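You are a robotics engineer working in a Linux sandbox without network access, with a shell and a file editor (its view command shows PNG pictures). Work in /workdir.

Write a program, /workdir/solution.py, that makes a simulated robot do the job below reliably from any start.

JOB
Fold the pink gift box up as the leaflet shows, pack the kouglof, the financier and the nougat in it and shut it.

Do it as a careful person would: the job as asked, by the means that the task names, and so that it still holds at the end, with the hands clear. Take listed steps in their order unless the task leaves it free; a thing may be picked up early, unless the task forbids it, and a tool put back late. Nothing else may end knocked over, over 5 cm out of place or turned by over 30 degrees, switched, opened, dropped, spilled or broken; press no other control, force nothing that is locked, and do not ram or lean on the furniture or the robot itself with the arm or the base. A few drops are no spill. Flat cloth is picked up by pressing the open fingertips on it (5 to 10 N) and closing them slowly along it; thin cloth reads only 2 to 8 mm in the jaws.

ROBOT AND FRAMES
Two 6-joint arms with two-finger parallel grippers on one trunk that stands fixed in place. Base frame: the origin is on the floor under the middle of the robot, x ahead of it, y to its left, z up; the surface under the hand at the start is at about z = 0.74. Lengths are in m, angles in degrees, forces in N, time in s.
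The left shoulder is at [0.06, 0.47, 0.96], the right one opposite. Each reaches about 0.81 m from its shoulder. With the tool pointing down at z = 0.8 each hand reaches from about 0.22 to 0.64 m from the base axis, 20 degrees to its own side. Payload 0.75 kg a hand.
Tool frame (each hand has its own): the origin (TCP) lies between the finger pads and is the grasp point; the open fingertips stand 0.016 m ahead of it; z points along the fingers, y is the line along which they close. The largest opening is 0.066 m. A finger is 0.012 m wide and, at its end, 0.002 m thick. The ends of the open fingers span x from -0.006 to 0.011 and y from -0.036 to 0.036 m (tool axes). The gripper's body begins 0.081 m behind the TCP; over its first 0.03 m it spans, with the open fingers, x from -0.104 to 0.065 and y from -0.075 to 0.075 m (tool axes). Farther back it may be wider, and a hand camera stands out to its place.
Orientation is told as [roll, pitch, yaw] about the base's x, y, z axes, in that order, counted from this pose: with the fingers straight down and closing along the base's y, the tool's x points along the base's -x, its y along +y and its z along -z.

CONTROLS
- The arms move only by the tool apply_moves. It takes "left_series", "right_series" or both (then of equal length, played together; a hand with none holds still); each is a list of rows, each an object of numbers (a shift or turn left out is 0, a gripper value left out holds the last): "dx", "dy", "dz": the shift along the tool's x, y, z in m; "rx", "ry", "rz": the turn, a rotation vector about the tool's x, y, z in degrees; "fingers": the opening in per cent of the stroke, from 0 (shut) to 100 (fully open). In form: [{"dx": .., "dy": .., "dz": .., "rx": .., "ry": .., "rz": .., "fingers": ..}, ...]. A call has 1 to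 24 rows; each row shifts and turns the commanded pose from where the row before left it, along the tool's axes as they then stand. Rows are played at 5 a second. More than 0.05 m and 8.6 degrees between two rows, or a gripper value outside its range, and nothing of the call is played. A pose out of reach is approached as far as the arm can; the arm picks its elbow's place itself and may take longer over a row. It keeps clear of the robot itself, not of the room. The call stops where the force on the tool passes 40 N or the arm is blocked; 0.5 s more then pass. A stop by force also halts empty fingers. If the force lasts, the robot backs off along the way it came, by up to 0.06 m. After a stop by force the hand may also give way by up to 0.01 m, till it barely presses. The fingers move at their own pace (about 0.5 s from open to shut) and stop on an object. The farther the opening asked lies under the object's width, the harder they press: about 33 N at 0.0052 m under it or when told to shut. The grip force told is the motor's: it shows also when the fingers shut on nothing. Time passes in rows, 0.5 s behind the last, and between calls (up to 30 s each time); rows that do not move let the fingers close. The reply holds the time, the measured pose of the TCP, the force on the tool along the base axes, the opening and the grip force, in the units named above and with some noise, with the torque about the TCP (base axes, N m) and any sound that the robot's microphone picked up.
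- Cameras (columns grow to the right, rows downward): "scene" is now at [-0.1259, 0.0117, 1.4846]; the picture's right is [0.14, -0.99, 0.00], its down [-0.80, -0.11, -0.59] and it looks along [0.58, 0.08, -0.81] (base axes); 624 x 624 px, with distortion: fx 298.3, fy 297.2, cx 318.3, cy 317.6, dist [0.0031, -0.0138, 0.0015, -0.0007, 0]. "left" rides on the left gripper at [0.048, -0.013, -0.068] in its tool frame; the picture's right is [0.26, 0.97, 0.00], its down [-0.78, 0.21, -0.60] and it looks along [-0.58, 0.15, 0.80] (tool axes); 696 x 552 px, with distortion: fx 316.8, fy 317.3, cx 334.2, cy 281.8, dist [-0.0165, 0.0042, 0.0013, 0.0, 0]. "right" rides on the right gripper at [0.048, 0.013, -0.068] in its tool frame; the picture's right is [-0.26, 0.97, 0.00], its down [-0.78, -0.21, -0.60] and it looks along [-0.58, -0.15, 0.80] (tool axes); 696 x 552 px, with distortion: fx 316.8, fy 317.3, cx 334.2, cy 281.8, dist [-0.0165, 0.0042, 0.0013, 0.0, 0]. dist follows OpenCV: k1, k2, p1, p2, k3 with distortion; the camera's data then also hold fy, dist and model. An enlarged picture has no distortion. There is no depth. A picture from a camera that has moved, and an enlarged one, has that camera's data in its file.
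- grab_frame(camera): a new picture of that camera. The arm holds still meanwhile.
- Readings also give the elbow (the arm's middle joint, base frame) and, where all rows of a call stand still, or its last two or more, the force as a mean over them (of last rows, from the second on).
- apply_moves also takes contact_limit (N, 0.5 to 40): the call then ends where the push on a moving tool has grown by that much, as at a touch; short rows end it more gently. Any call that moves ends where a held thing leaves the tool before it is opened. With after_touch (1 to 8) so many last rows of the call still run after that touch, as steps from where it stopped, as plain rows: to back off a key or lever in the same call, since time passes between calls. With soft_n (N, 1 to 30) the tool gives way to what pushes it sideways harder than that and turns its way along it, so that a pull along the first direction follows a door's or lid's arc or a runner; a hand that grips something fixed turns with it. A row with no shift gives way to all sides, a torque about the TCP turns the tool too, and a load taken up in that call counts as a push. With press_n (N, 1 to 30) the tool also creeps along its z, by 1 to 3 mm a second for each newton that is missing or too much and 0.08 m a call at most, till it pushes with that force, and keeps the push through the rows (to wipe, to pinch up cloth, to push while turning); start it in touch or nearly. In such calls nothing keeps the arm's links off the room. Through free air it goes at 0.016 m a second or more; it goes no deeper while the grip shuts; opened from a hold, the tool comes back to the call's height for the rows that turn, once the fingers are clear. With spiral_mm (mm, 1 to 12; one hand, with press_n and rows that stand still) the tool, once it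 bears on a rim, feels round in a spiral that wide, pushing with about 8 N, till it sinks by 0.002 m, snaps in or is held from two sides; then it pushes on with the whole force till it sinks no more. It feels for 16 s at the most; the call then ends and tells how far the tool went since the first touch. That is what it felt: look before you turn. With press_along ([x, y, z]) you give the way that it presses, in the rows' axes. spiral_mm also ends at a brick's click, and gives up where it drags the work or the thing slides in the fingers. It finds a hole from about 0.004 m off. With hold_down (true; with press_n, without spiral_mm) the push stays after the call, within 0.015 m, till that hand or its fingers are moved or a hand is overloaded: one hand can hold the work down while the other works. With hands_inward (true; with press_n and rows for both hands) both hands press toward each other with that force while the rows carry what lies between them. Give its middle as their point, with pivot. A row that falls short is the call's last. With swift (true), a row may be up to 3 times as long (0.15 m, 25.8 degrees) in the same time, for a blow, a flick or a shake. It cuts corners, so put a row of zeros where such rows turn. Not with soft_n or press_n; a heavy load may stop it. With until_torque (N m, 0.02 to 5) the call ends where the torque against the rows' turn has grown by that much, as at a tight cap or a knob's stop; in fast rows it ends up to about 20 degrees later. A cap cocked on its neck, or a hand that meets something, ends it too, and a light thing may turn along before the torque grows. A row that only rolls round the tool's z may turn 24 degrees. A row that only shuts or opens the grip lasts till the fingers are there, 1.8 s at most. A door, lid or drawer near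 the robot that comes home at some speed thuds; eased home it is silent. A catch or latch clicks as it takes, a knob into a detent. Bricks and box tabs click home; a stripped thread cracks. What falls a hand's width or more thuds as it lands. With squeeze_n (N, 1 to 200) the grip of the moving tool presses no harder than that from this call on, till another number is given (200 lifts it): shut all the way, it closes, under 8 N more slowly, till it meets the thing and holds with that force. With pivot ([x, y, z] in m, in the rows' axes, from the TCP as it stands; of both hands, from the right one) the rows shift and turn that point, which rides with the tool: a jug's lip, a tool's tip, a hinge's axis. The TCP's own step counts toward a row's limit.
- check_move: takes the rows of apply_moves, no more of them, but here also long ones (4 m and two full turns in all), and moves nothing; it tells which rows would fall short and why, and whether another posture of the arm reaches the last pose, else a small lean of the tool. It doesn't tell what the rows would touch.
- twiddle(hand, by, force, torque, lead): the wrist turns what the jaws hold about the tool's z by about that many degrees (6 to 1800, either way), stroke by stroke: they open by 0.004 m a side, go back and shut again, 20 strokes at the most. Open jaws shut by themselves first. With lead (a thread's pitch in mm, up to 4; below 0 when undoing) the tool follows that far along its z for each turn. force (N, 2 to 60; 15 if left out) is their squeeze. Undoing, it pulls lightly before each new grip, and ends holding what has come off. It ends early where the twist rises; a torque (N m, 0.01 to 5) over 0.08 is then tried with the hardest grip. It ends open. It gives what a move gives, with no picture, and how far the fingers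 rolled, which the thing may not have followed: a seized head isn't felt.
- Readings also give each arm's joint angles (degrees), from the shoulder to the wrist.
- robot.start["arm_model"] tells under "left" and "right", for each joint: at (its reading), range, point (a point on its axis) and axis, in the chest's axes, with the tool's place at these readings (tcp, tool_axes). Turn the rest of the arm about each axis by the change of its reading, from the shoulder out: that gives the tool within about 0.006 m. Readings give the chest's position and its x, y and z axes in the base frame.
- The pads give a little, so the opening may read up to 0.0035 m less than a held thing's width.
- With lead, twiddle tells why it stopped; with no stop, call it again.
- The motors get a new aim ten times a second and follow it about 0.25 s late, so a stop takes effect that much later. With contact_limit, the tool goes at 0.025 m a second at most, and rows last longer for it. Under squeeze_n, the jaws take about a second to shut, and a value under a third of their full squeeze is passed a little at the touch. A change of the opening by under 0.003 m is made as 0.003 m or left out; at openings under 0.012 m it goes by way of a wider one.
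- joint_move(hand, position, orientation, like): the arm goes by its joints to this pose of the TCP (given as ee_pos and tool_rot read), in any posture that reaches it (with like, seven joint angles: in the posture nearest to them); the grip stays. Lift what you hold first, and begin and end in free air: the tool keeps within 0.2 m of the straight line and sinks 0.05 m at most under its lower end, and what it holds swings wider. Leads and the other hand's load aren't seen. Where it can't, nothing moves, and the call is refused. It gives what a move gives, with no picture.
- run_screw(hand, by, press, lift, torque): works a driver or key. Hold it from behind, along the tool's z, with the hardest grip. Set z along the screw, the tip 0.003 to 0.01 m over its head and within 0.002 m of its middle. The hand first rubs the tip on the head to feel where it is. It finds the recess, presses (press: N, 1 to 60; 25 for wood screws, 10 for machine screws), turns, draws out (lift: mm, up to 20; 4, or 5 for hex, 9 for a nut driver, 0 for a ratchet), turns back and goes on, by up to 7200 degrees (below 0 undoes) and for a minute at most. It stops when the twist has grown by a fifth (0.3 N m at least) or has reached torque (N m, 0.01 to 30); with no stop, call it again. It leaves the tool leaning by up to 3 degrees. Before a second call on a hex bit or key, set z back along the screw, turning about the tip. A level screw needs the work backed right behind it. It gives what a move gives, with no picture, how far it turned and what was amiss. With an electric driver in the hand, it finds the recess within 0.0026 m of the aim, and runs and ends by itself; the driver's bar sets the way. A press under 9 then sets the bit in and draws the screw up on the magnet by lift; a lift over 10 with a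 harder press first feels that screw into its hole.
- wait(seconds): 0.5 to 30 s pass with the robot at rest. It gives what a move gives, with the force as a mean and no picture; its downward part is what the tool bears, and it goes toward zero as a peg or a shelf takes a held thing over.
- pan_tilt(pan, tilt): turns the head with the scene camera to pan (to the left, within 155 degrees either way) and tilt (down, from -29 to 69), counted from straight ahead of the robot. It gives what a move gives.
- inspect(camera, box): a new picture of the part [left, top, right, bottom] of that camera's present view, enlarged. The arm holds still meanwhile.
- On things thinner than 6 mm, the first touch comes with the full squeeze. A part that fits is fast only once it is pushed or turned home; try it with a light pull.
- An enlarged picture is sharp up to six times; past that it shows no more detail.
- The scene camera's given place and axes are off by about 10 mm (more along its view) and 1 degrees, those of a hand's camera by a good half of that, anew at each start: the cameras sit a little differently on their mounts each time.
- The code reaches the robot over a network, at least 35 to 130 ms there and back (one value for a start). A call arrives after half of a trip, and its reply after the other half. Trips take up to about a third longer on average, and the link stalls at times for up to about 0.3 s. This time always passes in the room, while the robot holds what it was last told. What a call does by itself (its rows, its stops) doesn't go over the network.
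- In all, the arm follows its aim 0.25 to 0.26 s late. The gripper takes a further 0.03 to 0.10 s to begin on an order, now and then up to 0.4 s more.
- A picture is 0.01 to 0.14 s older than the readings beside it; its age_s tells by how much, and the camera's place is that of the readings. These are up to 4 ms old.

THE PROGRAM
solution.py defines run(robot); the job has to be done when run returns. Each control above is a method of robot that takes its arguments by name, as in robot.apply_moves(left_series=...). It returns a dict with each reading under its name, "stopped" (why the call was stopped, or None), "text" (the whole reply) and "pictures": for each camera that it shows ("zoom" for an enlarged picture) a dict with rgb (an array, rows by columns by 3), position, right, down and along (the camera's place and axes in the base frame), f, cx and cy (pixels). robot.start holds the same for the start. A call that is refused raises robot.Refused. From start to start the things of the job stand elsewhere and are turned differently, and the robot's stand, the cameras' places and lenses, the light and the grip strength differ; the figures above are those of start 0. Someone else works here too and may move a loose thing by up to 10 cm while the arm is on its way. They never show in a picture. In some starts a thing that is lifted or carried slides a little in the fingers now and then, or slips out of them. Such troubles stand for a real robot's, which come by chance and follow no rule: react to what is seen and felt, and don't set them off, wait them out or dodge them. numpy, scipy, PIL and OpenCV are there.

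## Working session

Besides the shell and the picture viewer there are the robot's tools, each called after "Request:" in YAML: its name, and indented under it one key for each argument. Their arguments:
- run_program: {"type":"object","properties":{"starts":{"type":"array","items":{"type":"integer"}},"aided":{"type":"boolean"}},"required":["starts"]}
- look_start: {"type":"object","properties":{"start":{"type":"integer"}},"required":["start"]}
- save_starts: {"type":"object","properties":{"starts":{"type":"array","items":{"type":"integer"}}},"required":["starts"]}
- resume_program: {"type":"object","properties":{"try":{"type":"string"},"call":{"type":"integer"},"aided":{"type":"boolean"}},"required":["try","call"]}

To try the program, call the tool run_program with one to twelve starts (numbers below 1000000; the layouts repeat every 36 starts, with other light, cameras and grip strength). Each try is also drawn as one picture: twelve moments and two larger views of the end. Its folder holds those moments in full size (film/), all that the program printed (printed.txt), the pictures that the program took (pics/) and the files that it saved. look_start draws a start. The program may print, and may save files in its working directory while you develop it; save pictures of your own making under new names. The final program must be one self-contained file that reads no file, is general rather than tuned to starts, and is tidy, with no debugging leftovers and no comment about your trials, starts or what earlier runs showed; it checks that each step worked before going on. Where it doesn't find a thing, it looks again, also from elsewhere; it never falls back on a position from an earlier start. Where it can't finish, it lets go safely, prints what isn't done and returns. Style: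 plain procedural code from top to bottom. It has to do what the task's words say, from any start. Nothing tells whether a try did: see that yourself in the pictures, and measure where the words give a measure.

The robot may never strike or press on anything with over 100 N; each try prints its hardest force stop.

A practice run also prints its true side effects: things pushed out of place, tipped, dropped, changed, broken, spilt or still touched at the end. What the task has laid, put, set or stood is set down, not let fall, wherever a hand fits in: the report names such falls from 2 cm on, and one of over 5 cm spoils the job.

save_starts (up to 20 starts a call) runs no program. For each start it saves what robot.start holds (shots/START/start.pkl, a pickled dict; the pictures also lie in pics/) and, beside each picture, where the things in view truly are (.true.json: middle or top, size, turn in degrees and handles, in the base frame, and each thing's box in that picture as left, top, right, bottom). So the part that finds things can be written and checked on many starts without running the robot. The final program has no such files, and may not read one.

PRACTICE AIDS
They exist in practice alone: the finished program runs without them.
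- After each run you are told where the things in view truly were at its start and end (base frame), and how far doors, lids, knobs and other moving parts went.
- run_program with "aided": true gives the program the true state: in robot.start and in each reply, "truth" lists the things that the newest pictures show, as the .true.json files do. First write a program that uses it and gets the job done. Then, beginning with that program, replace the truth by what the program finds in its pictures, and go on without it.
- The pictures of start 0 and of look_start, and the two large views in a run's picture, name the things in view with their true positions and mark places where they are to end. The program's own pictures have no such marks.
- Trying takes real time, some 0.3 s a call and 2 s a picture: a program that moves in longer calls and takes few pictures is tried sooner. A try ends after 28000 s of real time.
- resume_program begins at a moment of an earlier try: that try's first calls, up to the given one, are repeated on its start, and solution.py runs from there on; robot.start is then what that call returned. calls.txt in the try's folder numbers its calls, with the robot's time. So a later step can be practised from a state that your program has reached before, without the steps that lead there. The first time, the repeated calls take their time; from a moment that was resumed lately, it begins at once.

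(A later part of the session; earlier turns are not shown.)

```bash
cd /workdir/src; cat bz_things.py d_ops.py
```

```text
# ---------------------------------------------------------------- the other things on the table

CAKES = {"financier": vec(56, 28, 18), "kouglof": vec(46, 46, 23), "nougat": vec(32, 32, 21)}
DISH_TOP = TABLE + 4


def top_view(view, image, centre, reach, cell):
    """A level square about `centre` as an image shows it; its columns grow with x, its rows with y."""
    grid = cell * np.arange(-(reach // cell), reach // cell + 1)
    points = centre + np.dstack([*np.meshgrid(grid, grid), np.zeros((len(grid),) * 2)])
    return sample(image, project(view, points)), points


def rectangle(centre, length, width, yaw):
    return centre + np.array([(1, 1, 0), (1, -1, 0), (-1, -1, 0), (-1, 1, 0)]) * (length / 2, width / 2, 0) @ turn(Z, yaw).T


def slopes(image, blur):
    smooth = cv2.GaussianBlur(image.astype(np.float32), (0, 0), blur)
    return np.dstack(np.gradient(smooth))


def cake_pattern(name, yaw, cell, slant):
    """The outline of a cake's top, and of its sides if its foot shows shifted by `slant`."""
    half = int(44 / cell)
    if name == "kouglof":
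        radius = cell * np.hypot(*np.mgrid[-half:half + 1, -half:half + 1])
        shape = np.interp(radius, (5, 8, 15, 21), (-1.5, 1, 1, 0))
    else:
        top = rectangle(0, *(CAKES[name][:2] - 1), yaw)[:, :2]
        outline = cv2.convexHull(np.float32(np.r_[top, top + slant[:2]]))[:, 0]
        shape = silhouette([outline / cell + half], (2 * half + 1,) * 2)
    edges = slopes(shape, 1)
    return edges / np.linalg.norm(edges, axis=2).sum()


def match_cake(view, name, near, reach):
    """The cake in a picture, within `reach` of a place: how well it matches (up to 1), its foot and its yaw."""
    height, cell, sight = CAKES[name][2], 1 if reach < 60 else 2, view.pose[0] - near
    rgb, points = top_view(view, view.rgb, near + Z * height, reach + 44, cell)
    red, green, blue = np.moveaxis(np.log(rgb + 25), -1, 0)
    blur = 2.2 if name == "financier" and sight[2] < 300 else 1.2
    edges = slopes(4 * (green - red) if name == "financier" else np.minimum(green, blue), blur / cell) / cell
    edges /= np.maximum(np.linalg.norm(edges, axis=2, keepdims=True), 0.025)
    found, half = [], int(44 / cell)
    slants = [0 * sight] + [np.clip(0.9 * height * sight / sight[2], -14, 14)] * (name == "financier")
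    for yaw, slant in itertools.product(range(0, {"financier": 180, "kouglof": 1, "nougat": 90}[name], 3 * cell), slants):
        _, best, _, (i, j) = cv2.minMaxLoc(cv2.matchTemplate(edges, cake_pattern(name, yaw, cell, slant), cv2.TM_CCORR))
        found.append(SimpleNamespace(quality=best, foot=points[j + half, i + half] - Z * height, yaw=yaw))
    return max(found, key=lambda cake: cake.quality)


def largest_patch(mask, points):
    """The table points of a mask's largest connected part, thin lines left out."""
    count, labels, stats, _ = cv2.connectedComponentsWithStats(cv2.morphologyEx(np.uint8(mask), cv2.MORPH_OPEN, np.ones((5, 5))))
    return points[labels == 1 + np.argmax(stats[1:, cv2.CC_STAT_AREA])] if count > 1 else np.zeros((0, 3))


def filled(centre, length, width, yaw, spacing=12):
    """Points that cover a level rectangle."""
    sides = [np.linspace(-size / 2, size / 2, 2 + int(size / spacing)) for size in (length, width)]
    return centre + np.array(list(itertools.product(*sides, [0]))) @ turn(Z, yaw).T


def bounding_rectangle(points, height):
    centre, size, yaw = cv2.minAreaRect(points[:, :2].astype(np.float32))
    return vec(*centre, TABLE + height), *size, yaw


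def survey_table():
    """Find the dish, the slate and the leaflet, which the box and the hands have to keep clear of."""
    for view in overviews():
        layers, points = top_view(view, np.dstack([view.rgb, view.colours[..., 0]]), vec(450, 100, TABLE), 560, 3)
        red, green, blue = np.moveaxis(np.log(layers[..., :3] + 8), -1, 0)
        x, y = points[..., 0], points[..., 1]
        table = (x > 215) & (x < 740)
        tint = blue - green + 0.5 * (red - green)
        gold = (tint < np.median(tint[table]) - 0.22) & (red > np.median(red[table]) - 0.3)
        dish = largest_patch(table & (y < 150) & gold, points)
        if len(dish) * 9 > 12000:
            break
    else:
        raise Trouble("the cake dish is not in sight")
    centre, length, width, yaw = bounding_rectangle(dish, 5)
    state.dish = np.r_[filled(centre, length + 4, width + 4, yaw), filled(centre + 20 * Z, length - 50, width - 50, yaw)]
    state.fixtures = np.zeros((0, 3))
    slate = largest_patch((x > 290) & (x < 660) & (y > 300) & (red < np.median(red[table]) - 0.3), points)
    if len(slate):
        slate = slate[slate[:, 1] < slate[:, 1].min() + 50]
        state.fixtures = filled(vec(slate[:, 0].mean() - 10, slate[:, 1].min() + 40, TABLE + 5), 310, 84, 0)
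    blank = silhouette([(c[:, :2] - points[0, 0, :2]) / 3 for c in corners(state.box)], x.shape)
    drawings = (layers[..., 3] > 0.9) & (x > 500) & (y > -200) & (y < slate[:, 1].min(initial=600) - 30)
    drawings &= ~cv2.dilate(blank, np.ones((7, 7))).astype(bool)
    drawings = points[cv2.erode(np.uint8(drawings), np.ones((9, 9))) > 0]
    state.leaflet = drawings[:, 0].min() - 28 if len(drawings) else 700
    across = drawings[drawings[:, 0] < state.leaflet + 140, 1] if len(drawings) else vec(0, 300)
    sheet = [(state.leaflet + 0.2 * z, y, TABLE + z) for y in np.arange(across.min() - 40, across.max() + 50, 15)
             for z in range(0, 281, 20)]
    state.fixtures = np.r_[state.fixtures, sheet]
    state.obstacles = np.r_[state.fixtures, state.dish]


def support(view, box):
    """How much of the outline that should be in sight a picture bears out, up to 1."""
    strength, due, _ = evidence(view, box)
    return np.sum(strength > 0.3) / (8 + due.sum())


def look(loose=None, *alternatives, camera=None, suspects=()):
    """Bring the box's model up to date.

    `loose` gives the range of each hinge that may have turned far, each alternative other angles that hinges may have taken;
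    the hinges in `suspects` are checked even if the picture casts no doubt on them.
    """
    def picture(guesses):
        return photograph(camera) if camera else close_up(np.vstack([part for guess in guesses for part in corners(guess)]), 60)

    def best(boxes):
        return max(boxes, key=lambda box: agreement(view, box))

    guesses = [state.box, *[{**state.box, **angles} for angles in alternatives]]
    view = picture(guesses)
    box = best([read_box(view, guess, loose or {}) for guess in guesses])
    if support(view, box) > 0.7:
        box = revised(view, box, suspects)
    if support(view, box) < 0.78:
        overview = photograph("scene")
        guesses = [state.box, *[search(overview, guess, 130, range(-40, 41, 4))[0] for guess in (state.box, box)]]
        view = picture(guesses)
        box = best([box] + [read_box(view, guess, loose or {}) for guess in guesses])
        guesses = [box, state.box] if support(view, box) < 0.7 else [box]
        box = best([revised(view, refined(view, guess, ()), suspects) for guess in guesses])
    if support(view, box) < 0.45:
        raise Trouble("the box is not in sight")
    state.box = box


# ---------------------------------------------------------------- touching the box

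TIP_HALF_WIDTH = 6.25


def stance(azimuth, tilt, camera):
    """Tool axes in the box frame: the shaft leans by `tilt` toward `azimuth`, and the camera is toward the azimuth `camera`."""
    shaft = along(*direction(azimuth, tilt))
    return tool_axes(shaft, np.cross(-shaft, along(*direction(camera, 90))))


def backed(goal, length=0, height=0):
    """The waypoint drawn back along the tool and lifted."""
    return key(goal.pose[0] - goal.pose[1][:, 2] * length + Z * height, goal.pose[1], goal.opening)


def arrive(hand, goal, length=0, height=90):
    """Go to a waypoint at the box; unless the box is held, see first that it is still in its place."""
    travel(hand, backed(goal, length, height))
    if not state.holds:
        before = place()
        look()
        if spread_of(place() - before) > 10:
            raise Trouble("the box has been moved")
    move(hand, goal, step=20)
    settle(hand)


def lean(hand, newtons):
    """Make the fingertips press down with this force; it is built up from below, since easing off misleads the reading."""
    arm, drop, push = state.arms[hand], 0, 0.6 * newtons
    for _ in range(8):
        move(hand, key(arm.aim[0] - Z * drop, arm.aim[1], None, -Z * push), step=4)
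        missing = newtons - (force(hand)[2] - arm.idle)
        if missing < 0.1 * newtons:
            return
        more = np.clip(newtons - 2 - push, 0, 0.6 * missing)
        drop, push = 2.5 if missing > 0.85 * newtons else (0.6 * missing - more) / 4.5, push + more
    if missing > 0.5 * newtons:
        raise Trouble("the %s hand finds no hold" % hand)


def insist(hand, limit=12):
    """Push harder until the hand, held back by the card, has come to its waypoint."""
    arm = state.arms[hand]
    (point, axes), push, extra = arm.aim, arm.push, 0
    for _ in range(3):
        short = (point - actual(hand)[0]) @ unit(push)
        if short < 1 or extra == limit:
            return
        extra = min(limit, extra + 1.2 * short)
        move(hand, key(point + extra * unit(push), axes, None, push), step=4)


def touching(point, axes):
    """The waypoint at which the shut fingertips just touch a point from above."""
    return key(point + Z * TIP_HALF_WIDTH * abs(axes[2, 0]), axes, 0)


def press(hand, touch, newtons):
    """Set the shut fingertips down and lean on them; the jaws must not slant by much over 40 degrees, or a tip digs in."""
    arrive(hand, backed(touch, 0, 8), 70, 10)
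    state.arms[hand].idle = force(hand)[2]
    state.holds[hand] = None
    move(hand, touch, step=4)
    lean(hand, newtons)
    state.arms[hand].held_at = actual(hand)[0]


def clear_hands():
    """Let go of the box and take both hands aside."""
    for hand in list(state.holds):
        move(hand, backed(here(hand), 0, 14), step=7)
        del state.holds[hand]
        move(hand, backed(here(hand), 65, 15))
    for hand in sorted(HANDS, key=lambda hand: -state.arms[hand].aim[0][2]):
        if distance(state.arms[hand].aim, park_key(hand).pose, 10, 10) > 1:
            travel(hand, park_key(hand))


def holding(hand, spot):
    """Whether a hand has been set on this spot of the box and still presses there."""
    arm = state.arms[hand]
    return (state.holds.get(hand) == spot and force(hand)[2] - arm.idle > 12
            and np.linalg.norm(actual(hand)[0] - arm.held_at) < 5)


def hold(hand, u, v, newtons, *stances, ignore=()):
    """Press the box on the table at a point of its floor, so that the other hand can work."""
    if holding(hand, (u, v)):
        return
    clear_hands()
    look()

    def plan(*how):
        touch = touching(at(u, v, CARD), stance(*how))
        return [key(*backed(touch, 0, 3).pose, 0, -Z * newtons), backed(touch, 70, 18)]

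    press(hand, touching(at(u, v, CARD), stance(*easiest(hand, plan, *stances, ignore=ignore))), newtons)
    state.holds[hand] = u, v
    look()


def drag(way, spins):
    """Slide the box along a way under the fingertips that press on it, while each hand turns by its angle in `spins`."""
    way = np.concatenate([np.linspace(a, b, 2 + int(spread_of(b - a) / 11))[1:] for a, b in zip(way, way[1:])])
    turned, paths = way[-1, 2] - state.box["yaw"], {}
    for hand in state.holds:
        arm = state.arms[hand]
        start = key((*actual(hand)[0][:2], arm.aim[0][2]), arm.aim[1], 0)
        track = carried(start, way, -arm.push[2], np.clip(spins[hand] * turned / (turned ** 2 + 1), 0, 1))
        paths[hand] = track + [track[-1], key(*track[-1].pose, 0, arm.push * Z)]
    play(paths)
    state.box.update(zip(("x", "y", "yaw"), way[-1]))
    look()


def slide(goal, grips):
    """Slide the flat blank toward a new place, as far as the arms turn and the fingertips keep their hold.

    `grips` gives, for each hand that is to press on it, the points (u, v) to choose from.
    """
    clear_hands()
    look()
    way, follow, spots = route(goal), {}, {}
    if abs(goal[2] - way[0, 2]) > 48:
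        goal = way[abs(way[:, 2] - way[0, 2]) < 33][-1]
        way = route(goal)
    for hand, points in grips.items():
        def touch(point, azimuth, tilt, camera):
            return touching(at(*point, CARD), stance(azimuth if hand == "right" else 180 - azimuth, tilt, camera))

        def plan(share, *how):
            return [backed(touch(*how), 70, 18)] + carried(backed(touch(*how), 0, 3), way[::3], 22, share)

        on_table = [point for point in points if at(*point, 0)[0] > state.front_edge] or points[-1:]
        stances = ((30, 40, 20), (-90, 90)) if hand == "right" else ((15, 25, 5), (-90, 90, 180, 225, 135))
        follow[hand], spots[hand], *how = easiest(hand, plan, (1, 0.3), on_table, (-20, 10, -45, 35), *stances, way=way[::3])
        press(hand, touch(spots[hand], *how), 16 if state.holds else 22)
    look()
    legs = np.array_split(way[1:], min(6, 1 + int(spread_of(goal - way[0]) / 55))) + [[goal]] * (len(grips) - 1)
    for before, leg in zip([way[:1]] + legs, legs):
        slip = max(np.hypot(*(actual(hand)[0] - at(*spot, 0))[:2]) for hand, spot in spots.items())
        if slip > 35 or spread_of(goal - place()) < 15:
            break
        drag(np.r_[[place()], leg], {hand: share * (leg[-1][2] - before[-1][2]) for hand, share in follow.items()})
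    clear_hands()
    look()


def crease_frame(name, offset, camera, side=0, spin=0):
    """A function that gives waypoints in a plane across the crease between the floor and a wall.

    It takes a point (outward, up) from the crease, the elevation of the hand's shaft
    over the outward direction, and which tip is there: -1 inner, 1 outer, 0 both.
    The shaft leans out of that plane by `side`, toward the side where the camera is.
    """
    panel = PANELS[name]
    outward, aside = along(*panel.outward), along(*direction(camera, 90))
    origin = at(*(panel.hinge[:2] + np.abs(panel.outward[1::-1]) * offset), CARD / 2)
    sign = np.sign(tool_axes(Z, outward)[:, 0] @ aside)

    def waypoint(place, elevation, opening, tip=0, push=(0, 0), width=None):
        shaft = outward * cos(elevation) + Z * sin(elevation)
        across = outward * sin(elevation) - Z * cos(elevation)
        point = (origin + outward * place[0] + Z * place[1] - across * tip * (width or opening) / 2
                 + shaft * TIP_HALF_WIDTH * abs(sin(side)))
        return key(point, tool_axes(shaft * cos(side) + aside * sin(side), sign * across) @ turn(Z, spin), opening,
                   outward * push[0] + Z * push[1])

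    return waypoint


def polar(radius, angle):
    return radius * vec(cos(angle), sin(angle))


def steps(start, end, size):
    return np.linspace(start, end, math.ceil(abs(end - start) / size) + 1)[1:]


def chain_point(*links):
    """The end of a chain of panels, each given by its length and its angle to the one before."""
    return sum(polar(length, angle) for (length, _), angle in zip(links, np.cumsum([a for _, a in links])))


def rest(seconds):
    call("wait", seconds=seconds)
```

View /workdir/runs/114_start22/film.png

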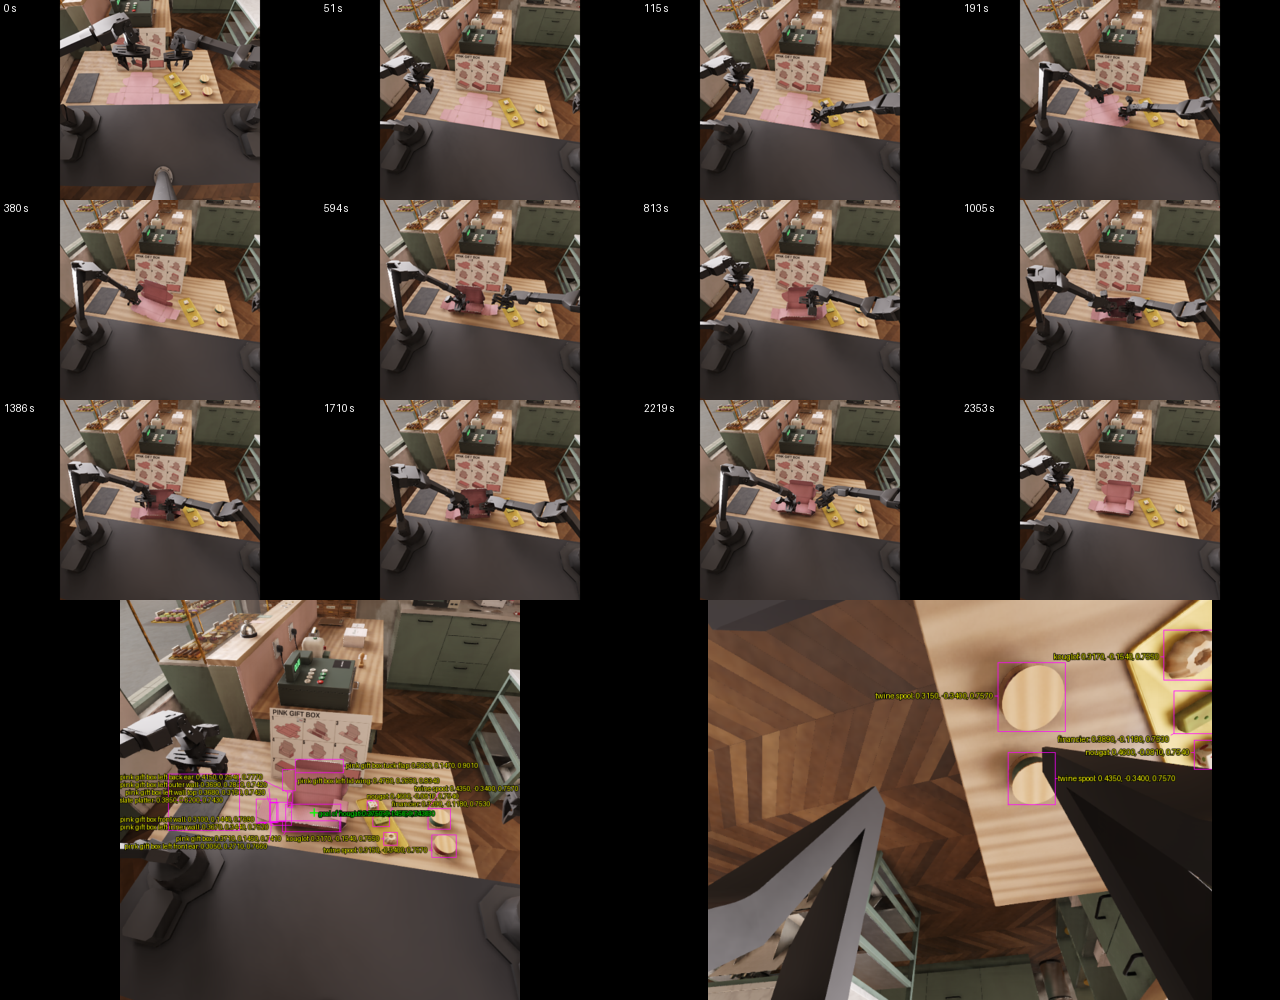

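```bash
cd /workdir/src; cat e_fold.py
```

```text
# ---------------------------------------------------------------- folding

LID_PARTS = ("lid", "flap", "left wing", "right wing")


def level(hand, w, edge, reach, shove):
    """Press both open fingertips down, the outer one on the table; return the elevation and depth at which both bear."""
    def outer_share():
        axis = np.cross(w((1, 0), 90, 0).pose[0] - w((0, 0), 90, 0).pose[0], Z)
        return 1000 * np.array(state.reading[hand + "_moment"]) @ axis / (OPEN / 2)

    arrive(hand, w((edge + 5, 8), 86, OPEN, 1))
    idle, depth = outer_share(), -2
    move(hand, w((edge + 5, 0.5), 86, OPEN, 1), w((edge + 5, 0.5), 86, OPEN, 1, (0, -2)),
         *[w((reach, 0.5), 86, OPEN, 1, (-shove, -n)) for n in (3, 6, 9, 12, 14, 16, 18)], step=3)
    for elevation in np.arange(86, 91, 0.5):
        move(hand, w((reach, -1.5 - depth), elevation, OPEN, 1, (-shove, -20)), step=3)
        if outer_share() - idle < -0.4 * force(hand)[2] < -6:
            break
        depth += np.clip((23 - force(hand)[2]) / 4, 0, 2) - (force(hand)[2] > 32)
    return elevation, depth


def tip_up(hand, name, frame, edge, top=130):
    """Pinch a flat panel between its edge and the card behind its crease, and tip it so that its edge stays off the table.

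    If the other hand holds the box, the outer finger is first drawn against the edge, which gives it a deeper bite.
    """
    w = crease_frame(*frame)
    reach, shove = (edge - 2, 4) if state.holds else (edge + 5, 0)
    heel, span = reach - OPEN, edge - reach + OPEN
    elevation, depth = level(hand, w, edge, reach, shove)
    move(hand, *[w((heel, 1.5 - depth), elevation, 49, -1, (-shove, -21), span)] * 4, step=2, squeeze_n=18)
    for elevation in np.arange(94, top + 1, 4):
        move(hand, w((heel, 2 - depth), elevation, 47, -1, (-shove, -21 - shove / 2), span - 2), angle=3)
        if gap(hand) < 48.5:
            break
        if elevation in (98, top):
            rest(4)
        depth += np.clip((24 - force(hand)[2]) / 8, -1, 1)
    held = gap(hand)
    move(hand, w((heel, 2), elevation, held, -1), w((heel, 9), elevation, OPEN, -1, width=held), squeeze_n=200)
    move(hand, w((heel, 30), elevation, OPEN, -1), w((heel, 50), 90, OPEN, -1))
    state.box[name] = 20
    look({name: (0, 36)})


def lift_lid():
    """Hook the flap's edge, pinch the lid and swing it up, which sets the back wall well off the table."""
    w, flap = crease_frame("back", 0, 180), state.box["flap"]
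    edge = chain_point((157.5, 0), (51.8, flap))

    def hooked(share):
        elevation = 78 - 25 * share
        tip = chain_point((57.8, 28 * share), (99.7, 20 * share), (51.8, flap + 6 * share))
        return w(tip - polar(edge[1] + 8 * share, elevation), elevation, OPEN, 1, (-2, 0.5))

    def pinched(back, lid, opening, newtons=0, reach=83, tip=0):
        point = chain_point((57.8, back), (reach, lid)) + polar(1.5 * tip, back + lid - 90)
        return w(point, back + lid, opening, tip, polar(newtons, back + lid + 90))

    arrive("left", w((edge[0] + 10, 4), 78, OPEN, 1), 0, 45)
    move("left", w((edge[0] + 8, 0), 78, OPEN, 1), w((edge[0] - 4, 0), 78, OPEN, 1, (-2, 0)), step=4)
    move("left", *[hooked(share) for share in steps(0, 1, 0.05)])
    move("left", pinched(28, 20, OPEN, 2, 113, 1), pinched(28, 20, OPEN, 2, 83, 1), step=8)
    move("left", pinched(28, 20, 3, 0, 83, 1), *[pinched(28, 20, 0)] * 3)
    if gap("left") < 0.8:
        raise Trouble("the lid is not between the fingers")
    move("left", *[pinched(back, lid, 0, newtons, 97) for back, lid, newtons in ((60, 14, 3), (80, 12, 4), (100, 10, 5))],
         step=12, angle=5)
    rest(4)
    move("left", pinched(75, 5, 0, 1, 97), pinched(50, 4, 0, 0, 97), step=20)
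    move("left", pinched(50, 4, 50, 0, 97), w(polar(228, 52), 62, 50))
    state.box.update(back=48, lid=5)
    look({"back": (0, 75), "lid": (-15, 30), "flap": (0, 36)})


def overfold_back():
    """Reach in behind the lid, down to the back wall, and push that wall over."""
    w, back = crease_frame("back", 0, 180), max(state.box["back"], 46)
    entry = min(48, state.box["back"] + 0.7 * state.box["lid"] - 4)

    def behind(radius, angle, elevation, newtons=0, frame=w):
        return frame(polar(radius, angle) + polar(3.5, angle - 90), elevation, 45, -1, polar(newtons, angle + 90))

    def plan(offset, elevation):
        aside = crease_frame("back", offset, 180)
        return [behind(228, entry + 4, elevation + 2, 0, aside), behind(226, entry, elevation, 0, aside),
                behind(192, entry, elevation - 2, 0, aside), behind(165, 62, 60, 1), behind(135, 74, 56, 2)]

    keys = plan(*easiest("left", plan, (0, -30), (64, 70, 76), ignore=LID_PARTS))
    travel("left", keys[0])
    move("left", *keys[1:], behind(110, 78, 52, 2), w(polar(57.8, back) + (9, 28), 52, 40, -1), step=20)
    move("left", w(polar(57.8, back) + (5, 5), 52, 40, -1), behind(47, back + 10, 54, 3), step=6)
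    move("left", *[behind(46, a, np.interp(a, (60, 95, 147), (55, 58, 63)), np.interp(a, (60, 95, 147), (4, 5, 12)))
                   for a in steps(back + 10, 147, 5)], step=5)
    insist("left")
    rest(11)
    move("left", behind(50, 120, 60, 3), behind(50, 95, 58), behind(55, 75, 55), step=10)
    move("left", backed(here("left"), 130))
    clear_hands()
    state.box.update({"back": 86, "lid": -24, "flap": 14, "left back ear": -21, "right back ear": -21})
    look({"back": (30, 100), "lid": (-45, 15), "flap": (-10, 36), "left back ear": (-45, 0), "right back ear": (-45, 0)})


def fold_front():
    """Hook the front wall's edge with the outer finger and fold the wall over."""
    start = state.box["front"]

    def plan(offset, side):
        w = crease_frame("front", offset, 0, side)

        def hooked(angle):
            depth = np.interp(angle, (20, 50), (start - 2, 15))
            tip = polar(57.3, angle) - polar(depth, 78) if angle < 78 else polar(57.3 - depth, angle)
            return w(tip + polar(1.5, angle - 90), np.interp(angle, (90, 145), (78, 66)),
                     np.interp(angle, (50, 90), (OPEN, 40)), 1,
                     polar(np.interp(angle, (20, 45, 90, 147), (3, 4, 6, 9)), max(angle, 55) + 90))

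        entry = [w((66, 7), 78, OPEN, 1), w((64, 2), 78, OPEN, 1), w((52, 2), 78, OPEN, 1, (-2, 0))]
        return (entry if start < 40 else [hooked(start - 20)] * 3) + [hooked(angle) for angle in steps(start, 147, 4)]

    keys = plan(*easiest("left", lambda *how: plan(*how)[::4], (55, 45, 35), (-8, 0, -16, 8, -24), ignore=["front"]))
    arrive("left", keys[0], 0, 70)
    move("left", *keys[1:3], step=3)
    move("left", *keys[3:], step=5)
    insist("left")
    rest(11)
    move("left", *[key(*k.pose, k.opening) for k in keys[-2:-18:-3]])
    move("left", backed(here("left"), 40))
    state.box.update({"front": 87, "left front ear": -14, "right front ear": -14})
    look({"front": (0, 100), "left front ear": (-24, 3), "right front ear": (-24, 3)},
         {"left front ear": 0, "right front ear": 0})


def fold_ear(hand, wall):
    """Poke an ear round into the box with the shut fingertips."""
    name, out, front = hand + " " + wall + " ear", -HANDS[hand], 1 if wall == "front" else -1
    start = state.box[name]

    def behind(angle, how, clear=0, newtons=0):
        axes, shift = placements({**state.box, name: angle})[name]
        azimuth, swerve, tilt, camera = how
        azimuth = front * (swerve * angle / 140 - azimuth)
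        return key(shift + axes @ vec(out * 141, -front * 70, -4 - clear),
                   stance(azimuth if out > 0 else 180 - azimuth, tilt, camera), 0, axes[:, 2] * newtons)

    how = easiest(hand, lambda *how: [behind(start, how, 17)] + [behind(angle, how) for angle in (50, 100, 140)],
                  (25, 10, -5), (25, 50, 0), (38, 30, 46, 20, 54), range(0, 360, 45), ignore=[name])
    arrive(hand, behind(start, how, 17), 60, 0)
    move(hand, *[behind(a, how, 0, np.interp(a, (0, 140), (1, 3))) for a in steps(start, 140, 8)], step=6)
    rest(9)
    move(hand, *[behind(a, how) for a in steps(140, 85, 12)], behind(80, how, 8))
    move(hand, backed(here(hand), 60))
    state.box[name] = 85
    look({wall: (55, 100), name: (-30, 115)})


def side_frame(hand, plan, spins=(0,)):
    """The frame across a side wall's crease in which the hand has most room for plan(frame)."""
    def frame(camera, lean, spin):
        return crease_frame(hand + " outer", -4 - lean / 3, camera, -lean * np.sign(camera), spin)

    strip = [hand + part for part in (" outer", " top", " inner", " front ear", " back ear")]
    return frame(*easiest(hand, lambda *how: plan(frame(*how)), (90, -90), (8, 0, 16, 24, -8), spins, ignore=strip))


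def raise_side(hand):
    """Hook the side strip's end with the outer finger and bend the strip up."""
    edge, height = chain_point((65, 0), (55.8, state.box[hand + " inner"])) * (1, 0.25)

    def plan(w):
        entry = [w((edge + 9, height + 4), 66, OPEN, 1), w((edge + 7, height), 66, OPEN, 1),
                 w((edge - 9, height), 66, OPEN, 1, (-2, 0))]
        return entry + [
            w(polar(radius, angle), 66 - angle / 6, np.interp(angle, (35, 80), (OPEN, 45)), 1, polar(3, max(angle, 50) + 90))
            for radius, angle in ((104, 8), (95, 20), (85, 35), (76, 50), (72, 65), (72, 80), (72, 91))]

    w = side_frame(hand, plan)
    keys = plan(w)
    arrive(hand, keys[0], 0, 60)
    move(hand, *keys[1:], step=6)
    rest(5)
    move(hand, w(polar(72, 70), 53, 45, 1), w(polar(80, 42), 55, 45, 1), step=10)
    move(hand, backed(here(hand), 70))
    state.box.update({hand + " outer": 38, hand + " top": 1, hand + " inner": 38})
    look({hand + " outer": (0, 60), hand + " inner": (0, 70)})


def square_back(hand):
    """Pinch an ear and use it as a lever to stand the sagging back wall upright."""
    name, out, start = hand + " back ear", -HANDS[hand], state.box["back"]

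    def spot(angle, ear):
        axes, shift = placements({**state.box, "back": angle, name: ear})[name]
        return shift + axes @ vec(out * 134, 78, CARD / 2), axes

    def plan(slant, sign):
        def pinched(angle, opening, newtons=0, ear=97):
            point, axes = spot(angle, ear)
            return key(point, tool_axes(axes @ vec(out * sin(slant), cos(slant), 0), sign * axes[:, 2]), opening,
                       newtons * unit(spot(angle + 1, ear)[0] - point))

        # The ear is turned well in first, so that its corner comes down on the floor and not on the side wall.
        return [backed(pinched(start, 30, 0, 90), 55), pinched(start, 30, 0, 90), pinched(start, 0),
                *[pinched(94, 0, 12)] * 2, pinched(88, 0), pinched(88, 24, 0, 92)]

    keys = plan(*easiest(hand, plan, (20, 10, 30, 0, 35), (1, -1), ignore=[name]))
    arrive(hand, keys[0], 0, 20)
    move(hand, keys[1], step=15)
    grip(hand, 15)
    move(hand, *keys[2:5], step=3, angle=4)
    rest(8)
    move(hand, *keys[5:], keys[6], backed(keys[6], 70), step=15, squeeze_n=200)
    state.box["back"] = 87
    look({"back": (70, 95), hand + " outer": (0, 60)})


def crease_top(hand):
    """Stand a side wall up, and fold its narrow top down with the ends of the shut fingers."""
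    outer, top = state.box[hand + " outer"], state.box[hand + " top"]

    def plan(w):
        def behind(angle, newtons):
            point = polar(np.interp(angle, (outer, 92), (63, 68.5)), angle) - polar(TIP_HALF_WIDTH, 136)
            return w(point, 46, 0, 0, polar(newtons, angle + 90))

        def pressed(angle, wall, elevation, newtons, heading):
            ridge = chain_point((58.1, wall), (6.9, max(top, angle)))
            return w(ridge + polar(1.6, elevation), elevation, 0, 0, polar(newtons, heading))

        return [behind(outer - 12, 0), *[behind(angle, 3) for angle in np.linspace(outer, 92, 4)],
                *[pressed(*how) for how in ((0, 90, 46, 10, 220), (15, 90, 46, 22, 222), (35, 90, 55, 25, 232),
                                            (55, 90, 68, 24, 252), (70, 88, 80, 24, 268), (92, 87, 92, 27, 270))]]

    w = side_frame(hand, plan, (90, -90, 60, -60))
    keys = plan(w)
    arrive(hand, keys[0], 50, 0)
    move(hand, *keys[1:5], step=6)
    settle(hand, 1.2, along(1, 0, 0))
    move(hand, *[k for k in keys[5:-1] for _ in range(2)], step=3, angle=3)
    settle(hand, 1.5, Z)
    move(hand, keys[-1], keys[-1], step=3, angle=3)
    insist(hand, 4)
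    rest(6)
    move(hand, w((-3, 63), 90, 0), w((10, 100), 80, 0), step=10)
    state.box.update({hand + " outer": 53, hand + " top": 53})
    look({hand + " outer": (20, 85), hand + " top": (0, 80)})


def roll_over(hand):
    """Roll a side wall's inner half over the ears, squeeze it until its tab is over the slot, and stroke it down."""
    def plan(w):
        def rolled(angle, reach, elevation):
            tip = vec(-6, 59) + polar(reach, angle) + polar(1.5, angle - 90)
            return w(tip, elevation, (1 - tip[0]) / sin(elevation), -1, polar(3, angle + 90) - (4, 0))

        rolling = [w((62, 30), 42, OPEN, 1), *[w(polar(48, a), 42, OPEN, 1, polar(2.5, a + 90)) for a in (48, 68)],
                   w((1, 46), 46, 60, 1, (-4, 0)),
                   *[rolled(*how) for how in ((180, 28, 55), (200, 28, 60), (220, 30, 68), (235, 34, 79), (245, 42, 88))]]
        return (rolling if state.box[hand + " outer"] < 80 else [w((-3.5, 70), 90, 36)]) + [w((1.5, 11), 90, 28, 1, (-2, 0))]

    w = side_frame(hand, plan)
    keys = plan(w)
    arrive(hand, keys[0], 50, 0)
    move(hand, *keys[1:], step=5, angle=4)
    move(hand, *[w((1.5, 11), 90, opening, 1, (0, 1)) for opening in (20, 14, 10) for _ in range(3)],
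         *[w((-3.5, 11), 90, 0)] * 4, squeeze_n=20)
    move(hand, *[w((-3.5, 11), 90, 0)] * 4, *[w((-3.5, 7), 90, 0, 0, (0, -12))] * 7, step=1.5, squeeze_n=5)
    move(hand, w((-3.5, 7), 90, 14), w((-3.5, 7), 90, 26), w((-3.5, 80), 90, 26), w((10, 110), 80, 26), squeeze_n=200)
    parts = [hand + part for part in (" outer", " top", " inner")]
    state.box.update(zip(parts, (90, 80, 99)))
    look({parts[0]: (40, 92)}, dict(zip(parts, (52, 46, 68))))


def click_home(hand):
    """Press on a side wall's top until its tab is in the slot."""
    def plan(w):
        return [w((-6, 72), 86, 0), w((-6, 62), 86, 0), *[w((-6, 58), 86, 0, 0, (0, -n)) for n in (8, 16, 22, 22)]]

    w = side_frame(hand, plan, (90, -90, 60, -60))
    keys = plan(w)
    arrive(hand, keys[0], 30, 0)
    move(hand, *keys[1:], step=3)
    move(hand, keys[1], w((0, 100), 80, 0), step=12)
    state.box.update({hand + " top": 86, hand + " inner": 93})
    look({hand + " outer": (40, 92)})


def wing_frame(hand, slant, sign):
    """A function that gives waypoints at a wing's crease, for a hand that slants from that crease by `slant`.

    It takes the front fingertip's place (outward, forward), the angle by which the jaws are turned
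    forward about the crease, and the opening.
    """
    out = -HANDS[hand]
    axes, shift = placements(state.box)["lid"]
    origin, outward, upward, ahead = shift + axes @ vec(out * 97.3, 168, CARD / 2), out * axes[:, 0], axes[:, 1], axes[:, 2]

    def waypoint(place, angle, opening, push=(0, 0)):
        along_jaws, across = outward * cos(angle) + ahead * sin(angle), ahead * cos(angle) - outward * sin(angle)
        return key(origin + outward * place[0] + ahead * place[1] - across * opening / 2,
                   tool_axes(along_jaws * sin(slant) + upward * cos(slant), sign * across), opening,
                   outward * push[0] + ahead * push[1])

    return waypoint


def bend_wing(hand):
    """Take a wing of the lid loosely between the fingers and turn it forward, as far as the arm reaches."""
    start = state.box[hand + " wing"]

    def plan(top, *how):
        w = wing_frame(hand, *how)

        def straddled(angle, opening):
            return w(polar(16, angle) + polar(opening / 2, angle + 90), angle, opening)

        return [straddled(start, 44), *[straddled(angle, 8) for angle in (start, *steps(start, top, 12))],
                straddled(0.7 * top, 8), straddled(0.57 * top, 30)]

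    how = easiest(hand, plan, (92, 80), (45, 35, 60), (1, -1), ignore=[hand + " wing"])
    keys = plan(*how)
    arrive(hand, keys[0], 60, 0)
    move(hand, *keys[1:-2], step=8)
    rest(2)
    move(hand, *keys[-2:], backed(keys[-1], 60))
    state.box[hand + " wing"] = 0.6 * (how[0] - 17)
    look({hand + " wing": (0, 80)})


def pinch_wing(hand):
    """Roll a bent wing over onto the lid and pinch it there, so that it stays folded."""
    start = state.box[hand + " wing"]

    def plan(*how):
        w = wing_frame(hand, *how)

        def rolled(angle, reach):
            tip = polar(reach, angle) + polar(1.5, angle - 90) + (4, 0)
            behind_lid = np.interp(angle, (55, 80, 115, 140), (2.5, 8, 8, 2.5))
            return w(tip, 0, tip[1] + behind_lid, polar(3, angle + 90) * (1, 0))

        return [w((58, 10), 0, 14), w((38, 12), 0, 14.5), rolled(start, 33),
                *[rolled(angle, 35) for angle in steps(start, 160, 15)], w((-32, 11), 0, 12.5)]

    keys = plan(*easiest(hand, plan, (60, 50, 70, 40), (1, -1), ignore=[hand + " wing", "lid"]))
    arrive(hand, keys[0], 40, 0)
    move(hand, *keys[1:6], step=6)
    move(hand, *keys[6:], step=6, squeeze_n=12)
    rest(8)
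    move(hand, *[key(*k.pose, k.opening) for k in keys[-2:-8:-1]], backed(keys[-7], 70), squeeze_n=200)
    state.box[hand + " wing"] = 100
    look({hand + " wing": (0, 125)})


def bend_flap(hand):
    """Take the lid's flap loosely between the fingers and turn it forward."""
    lid, start = state.box["back"] + state.box["lid"], state.box["flap"]

    def plan(offset, camera, side):
        w = crease_frame("back", offset, camera, side)

        def straddled(leaning, angle, opening):
            return w(vec(0, 57.8) + chain_point((99.7, leaning), (16, angle)), leaning + angle, opening)

        return [straddled(lid, start, 44), straddled(lid, start, 8),
                *[straddled(np.interp(angle, (start, 75), (lid, 42)), angle, 8) for angle in steps(start, 108, 12)],
                straddled(55, 72, 8), straddled(62, 58, 30)]

    keys = plan(*easiest(hand, plan, (10, -20, -50), (180, 0), (0, 15, -15), ignore=LID_PARTS))
    arrive(hand, keys[0], 60, 0)
    move(hand, *keys[1:6], step=8)
    move(hand, *keys[6:-2], step=8)
    rest(2)
    move(hand, *keys[-2:], backed(keys[-1], 60))
    state.box.update(lid=-25, flap=47)
    look({"lid": (-50, 10), "flap": (0, 80)})
```

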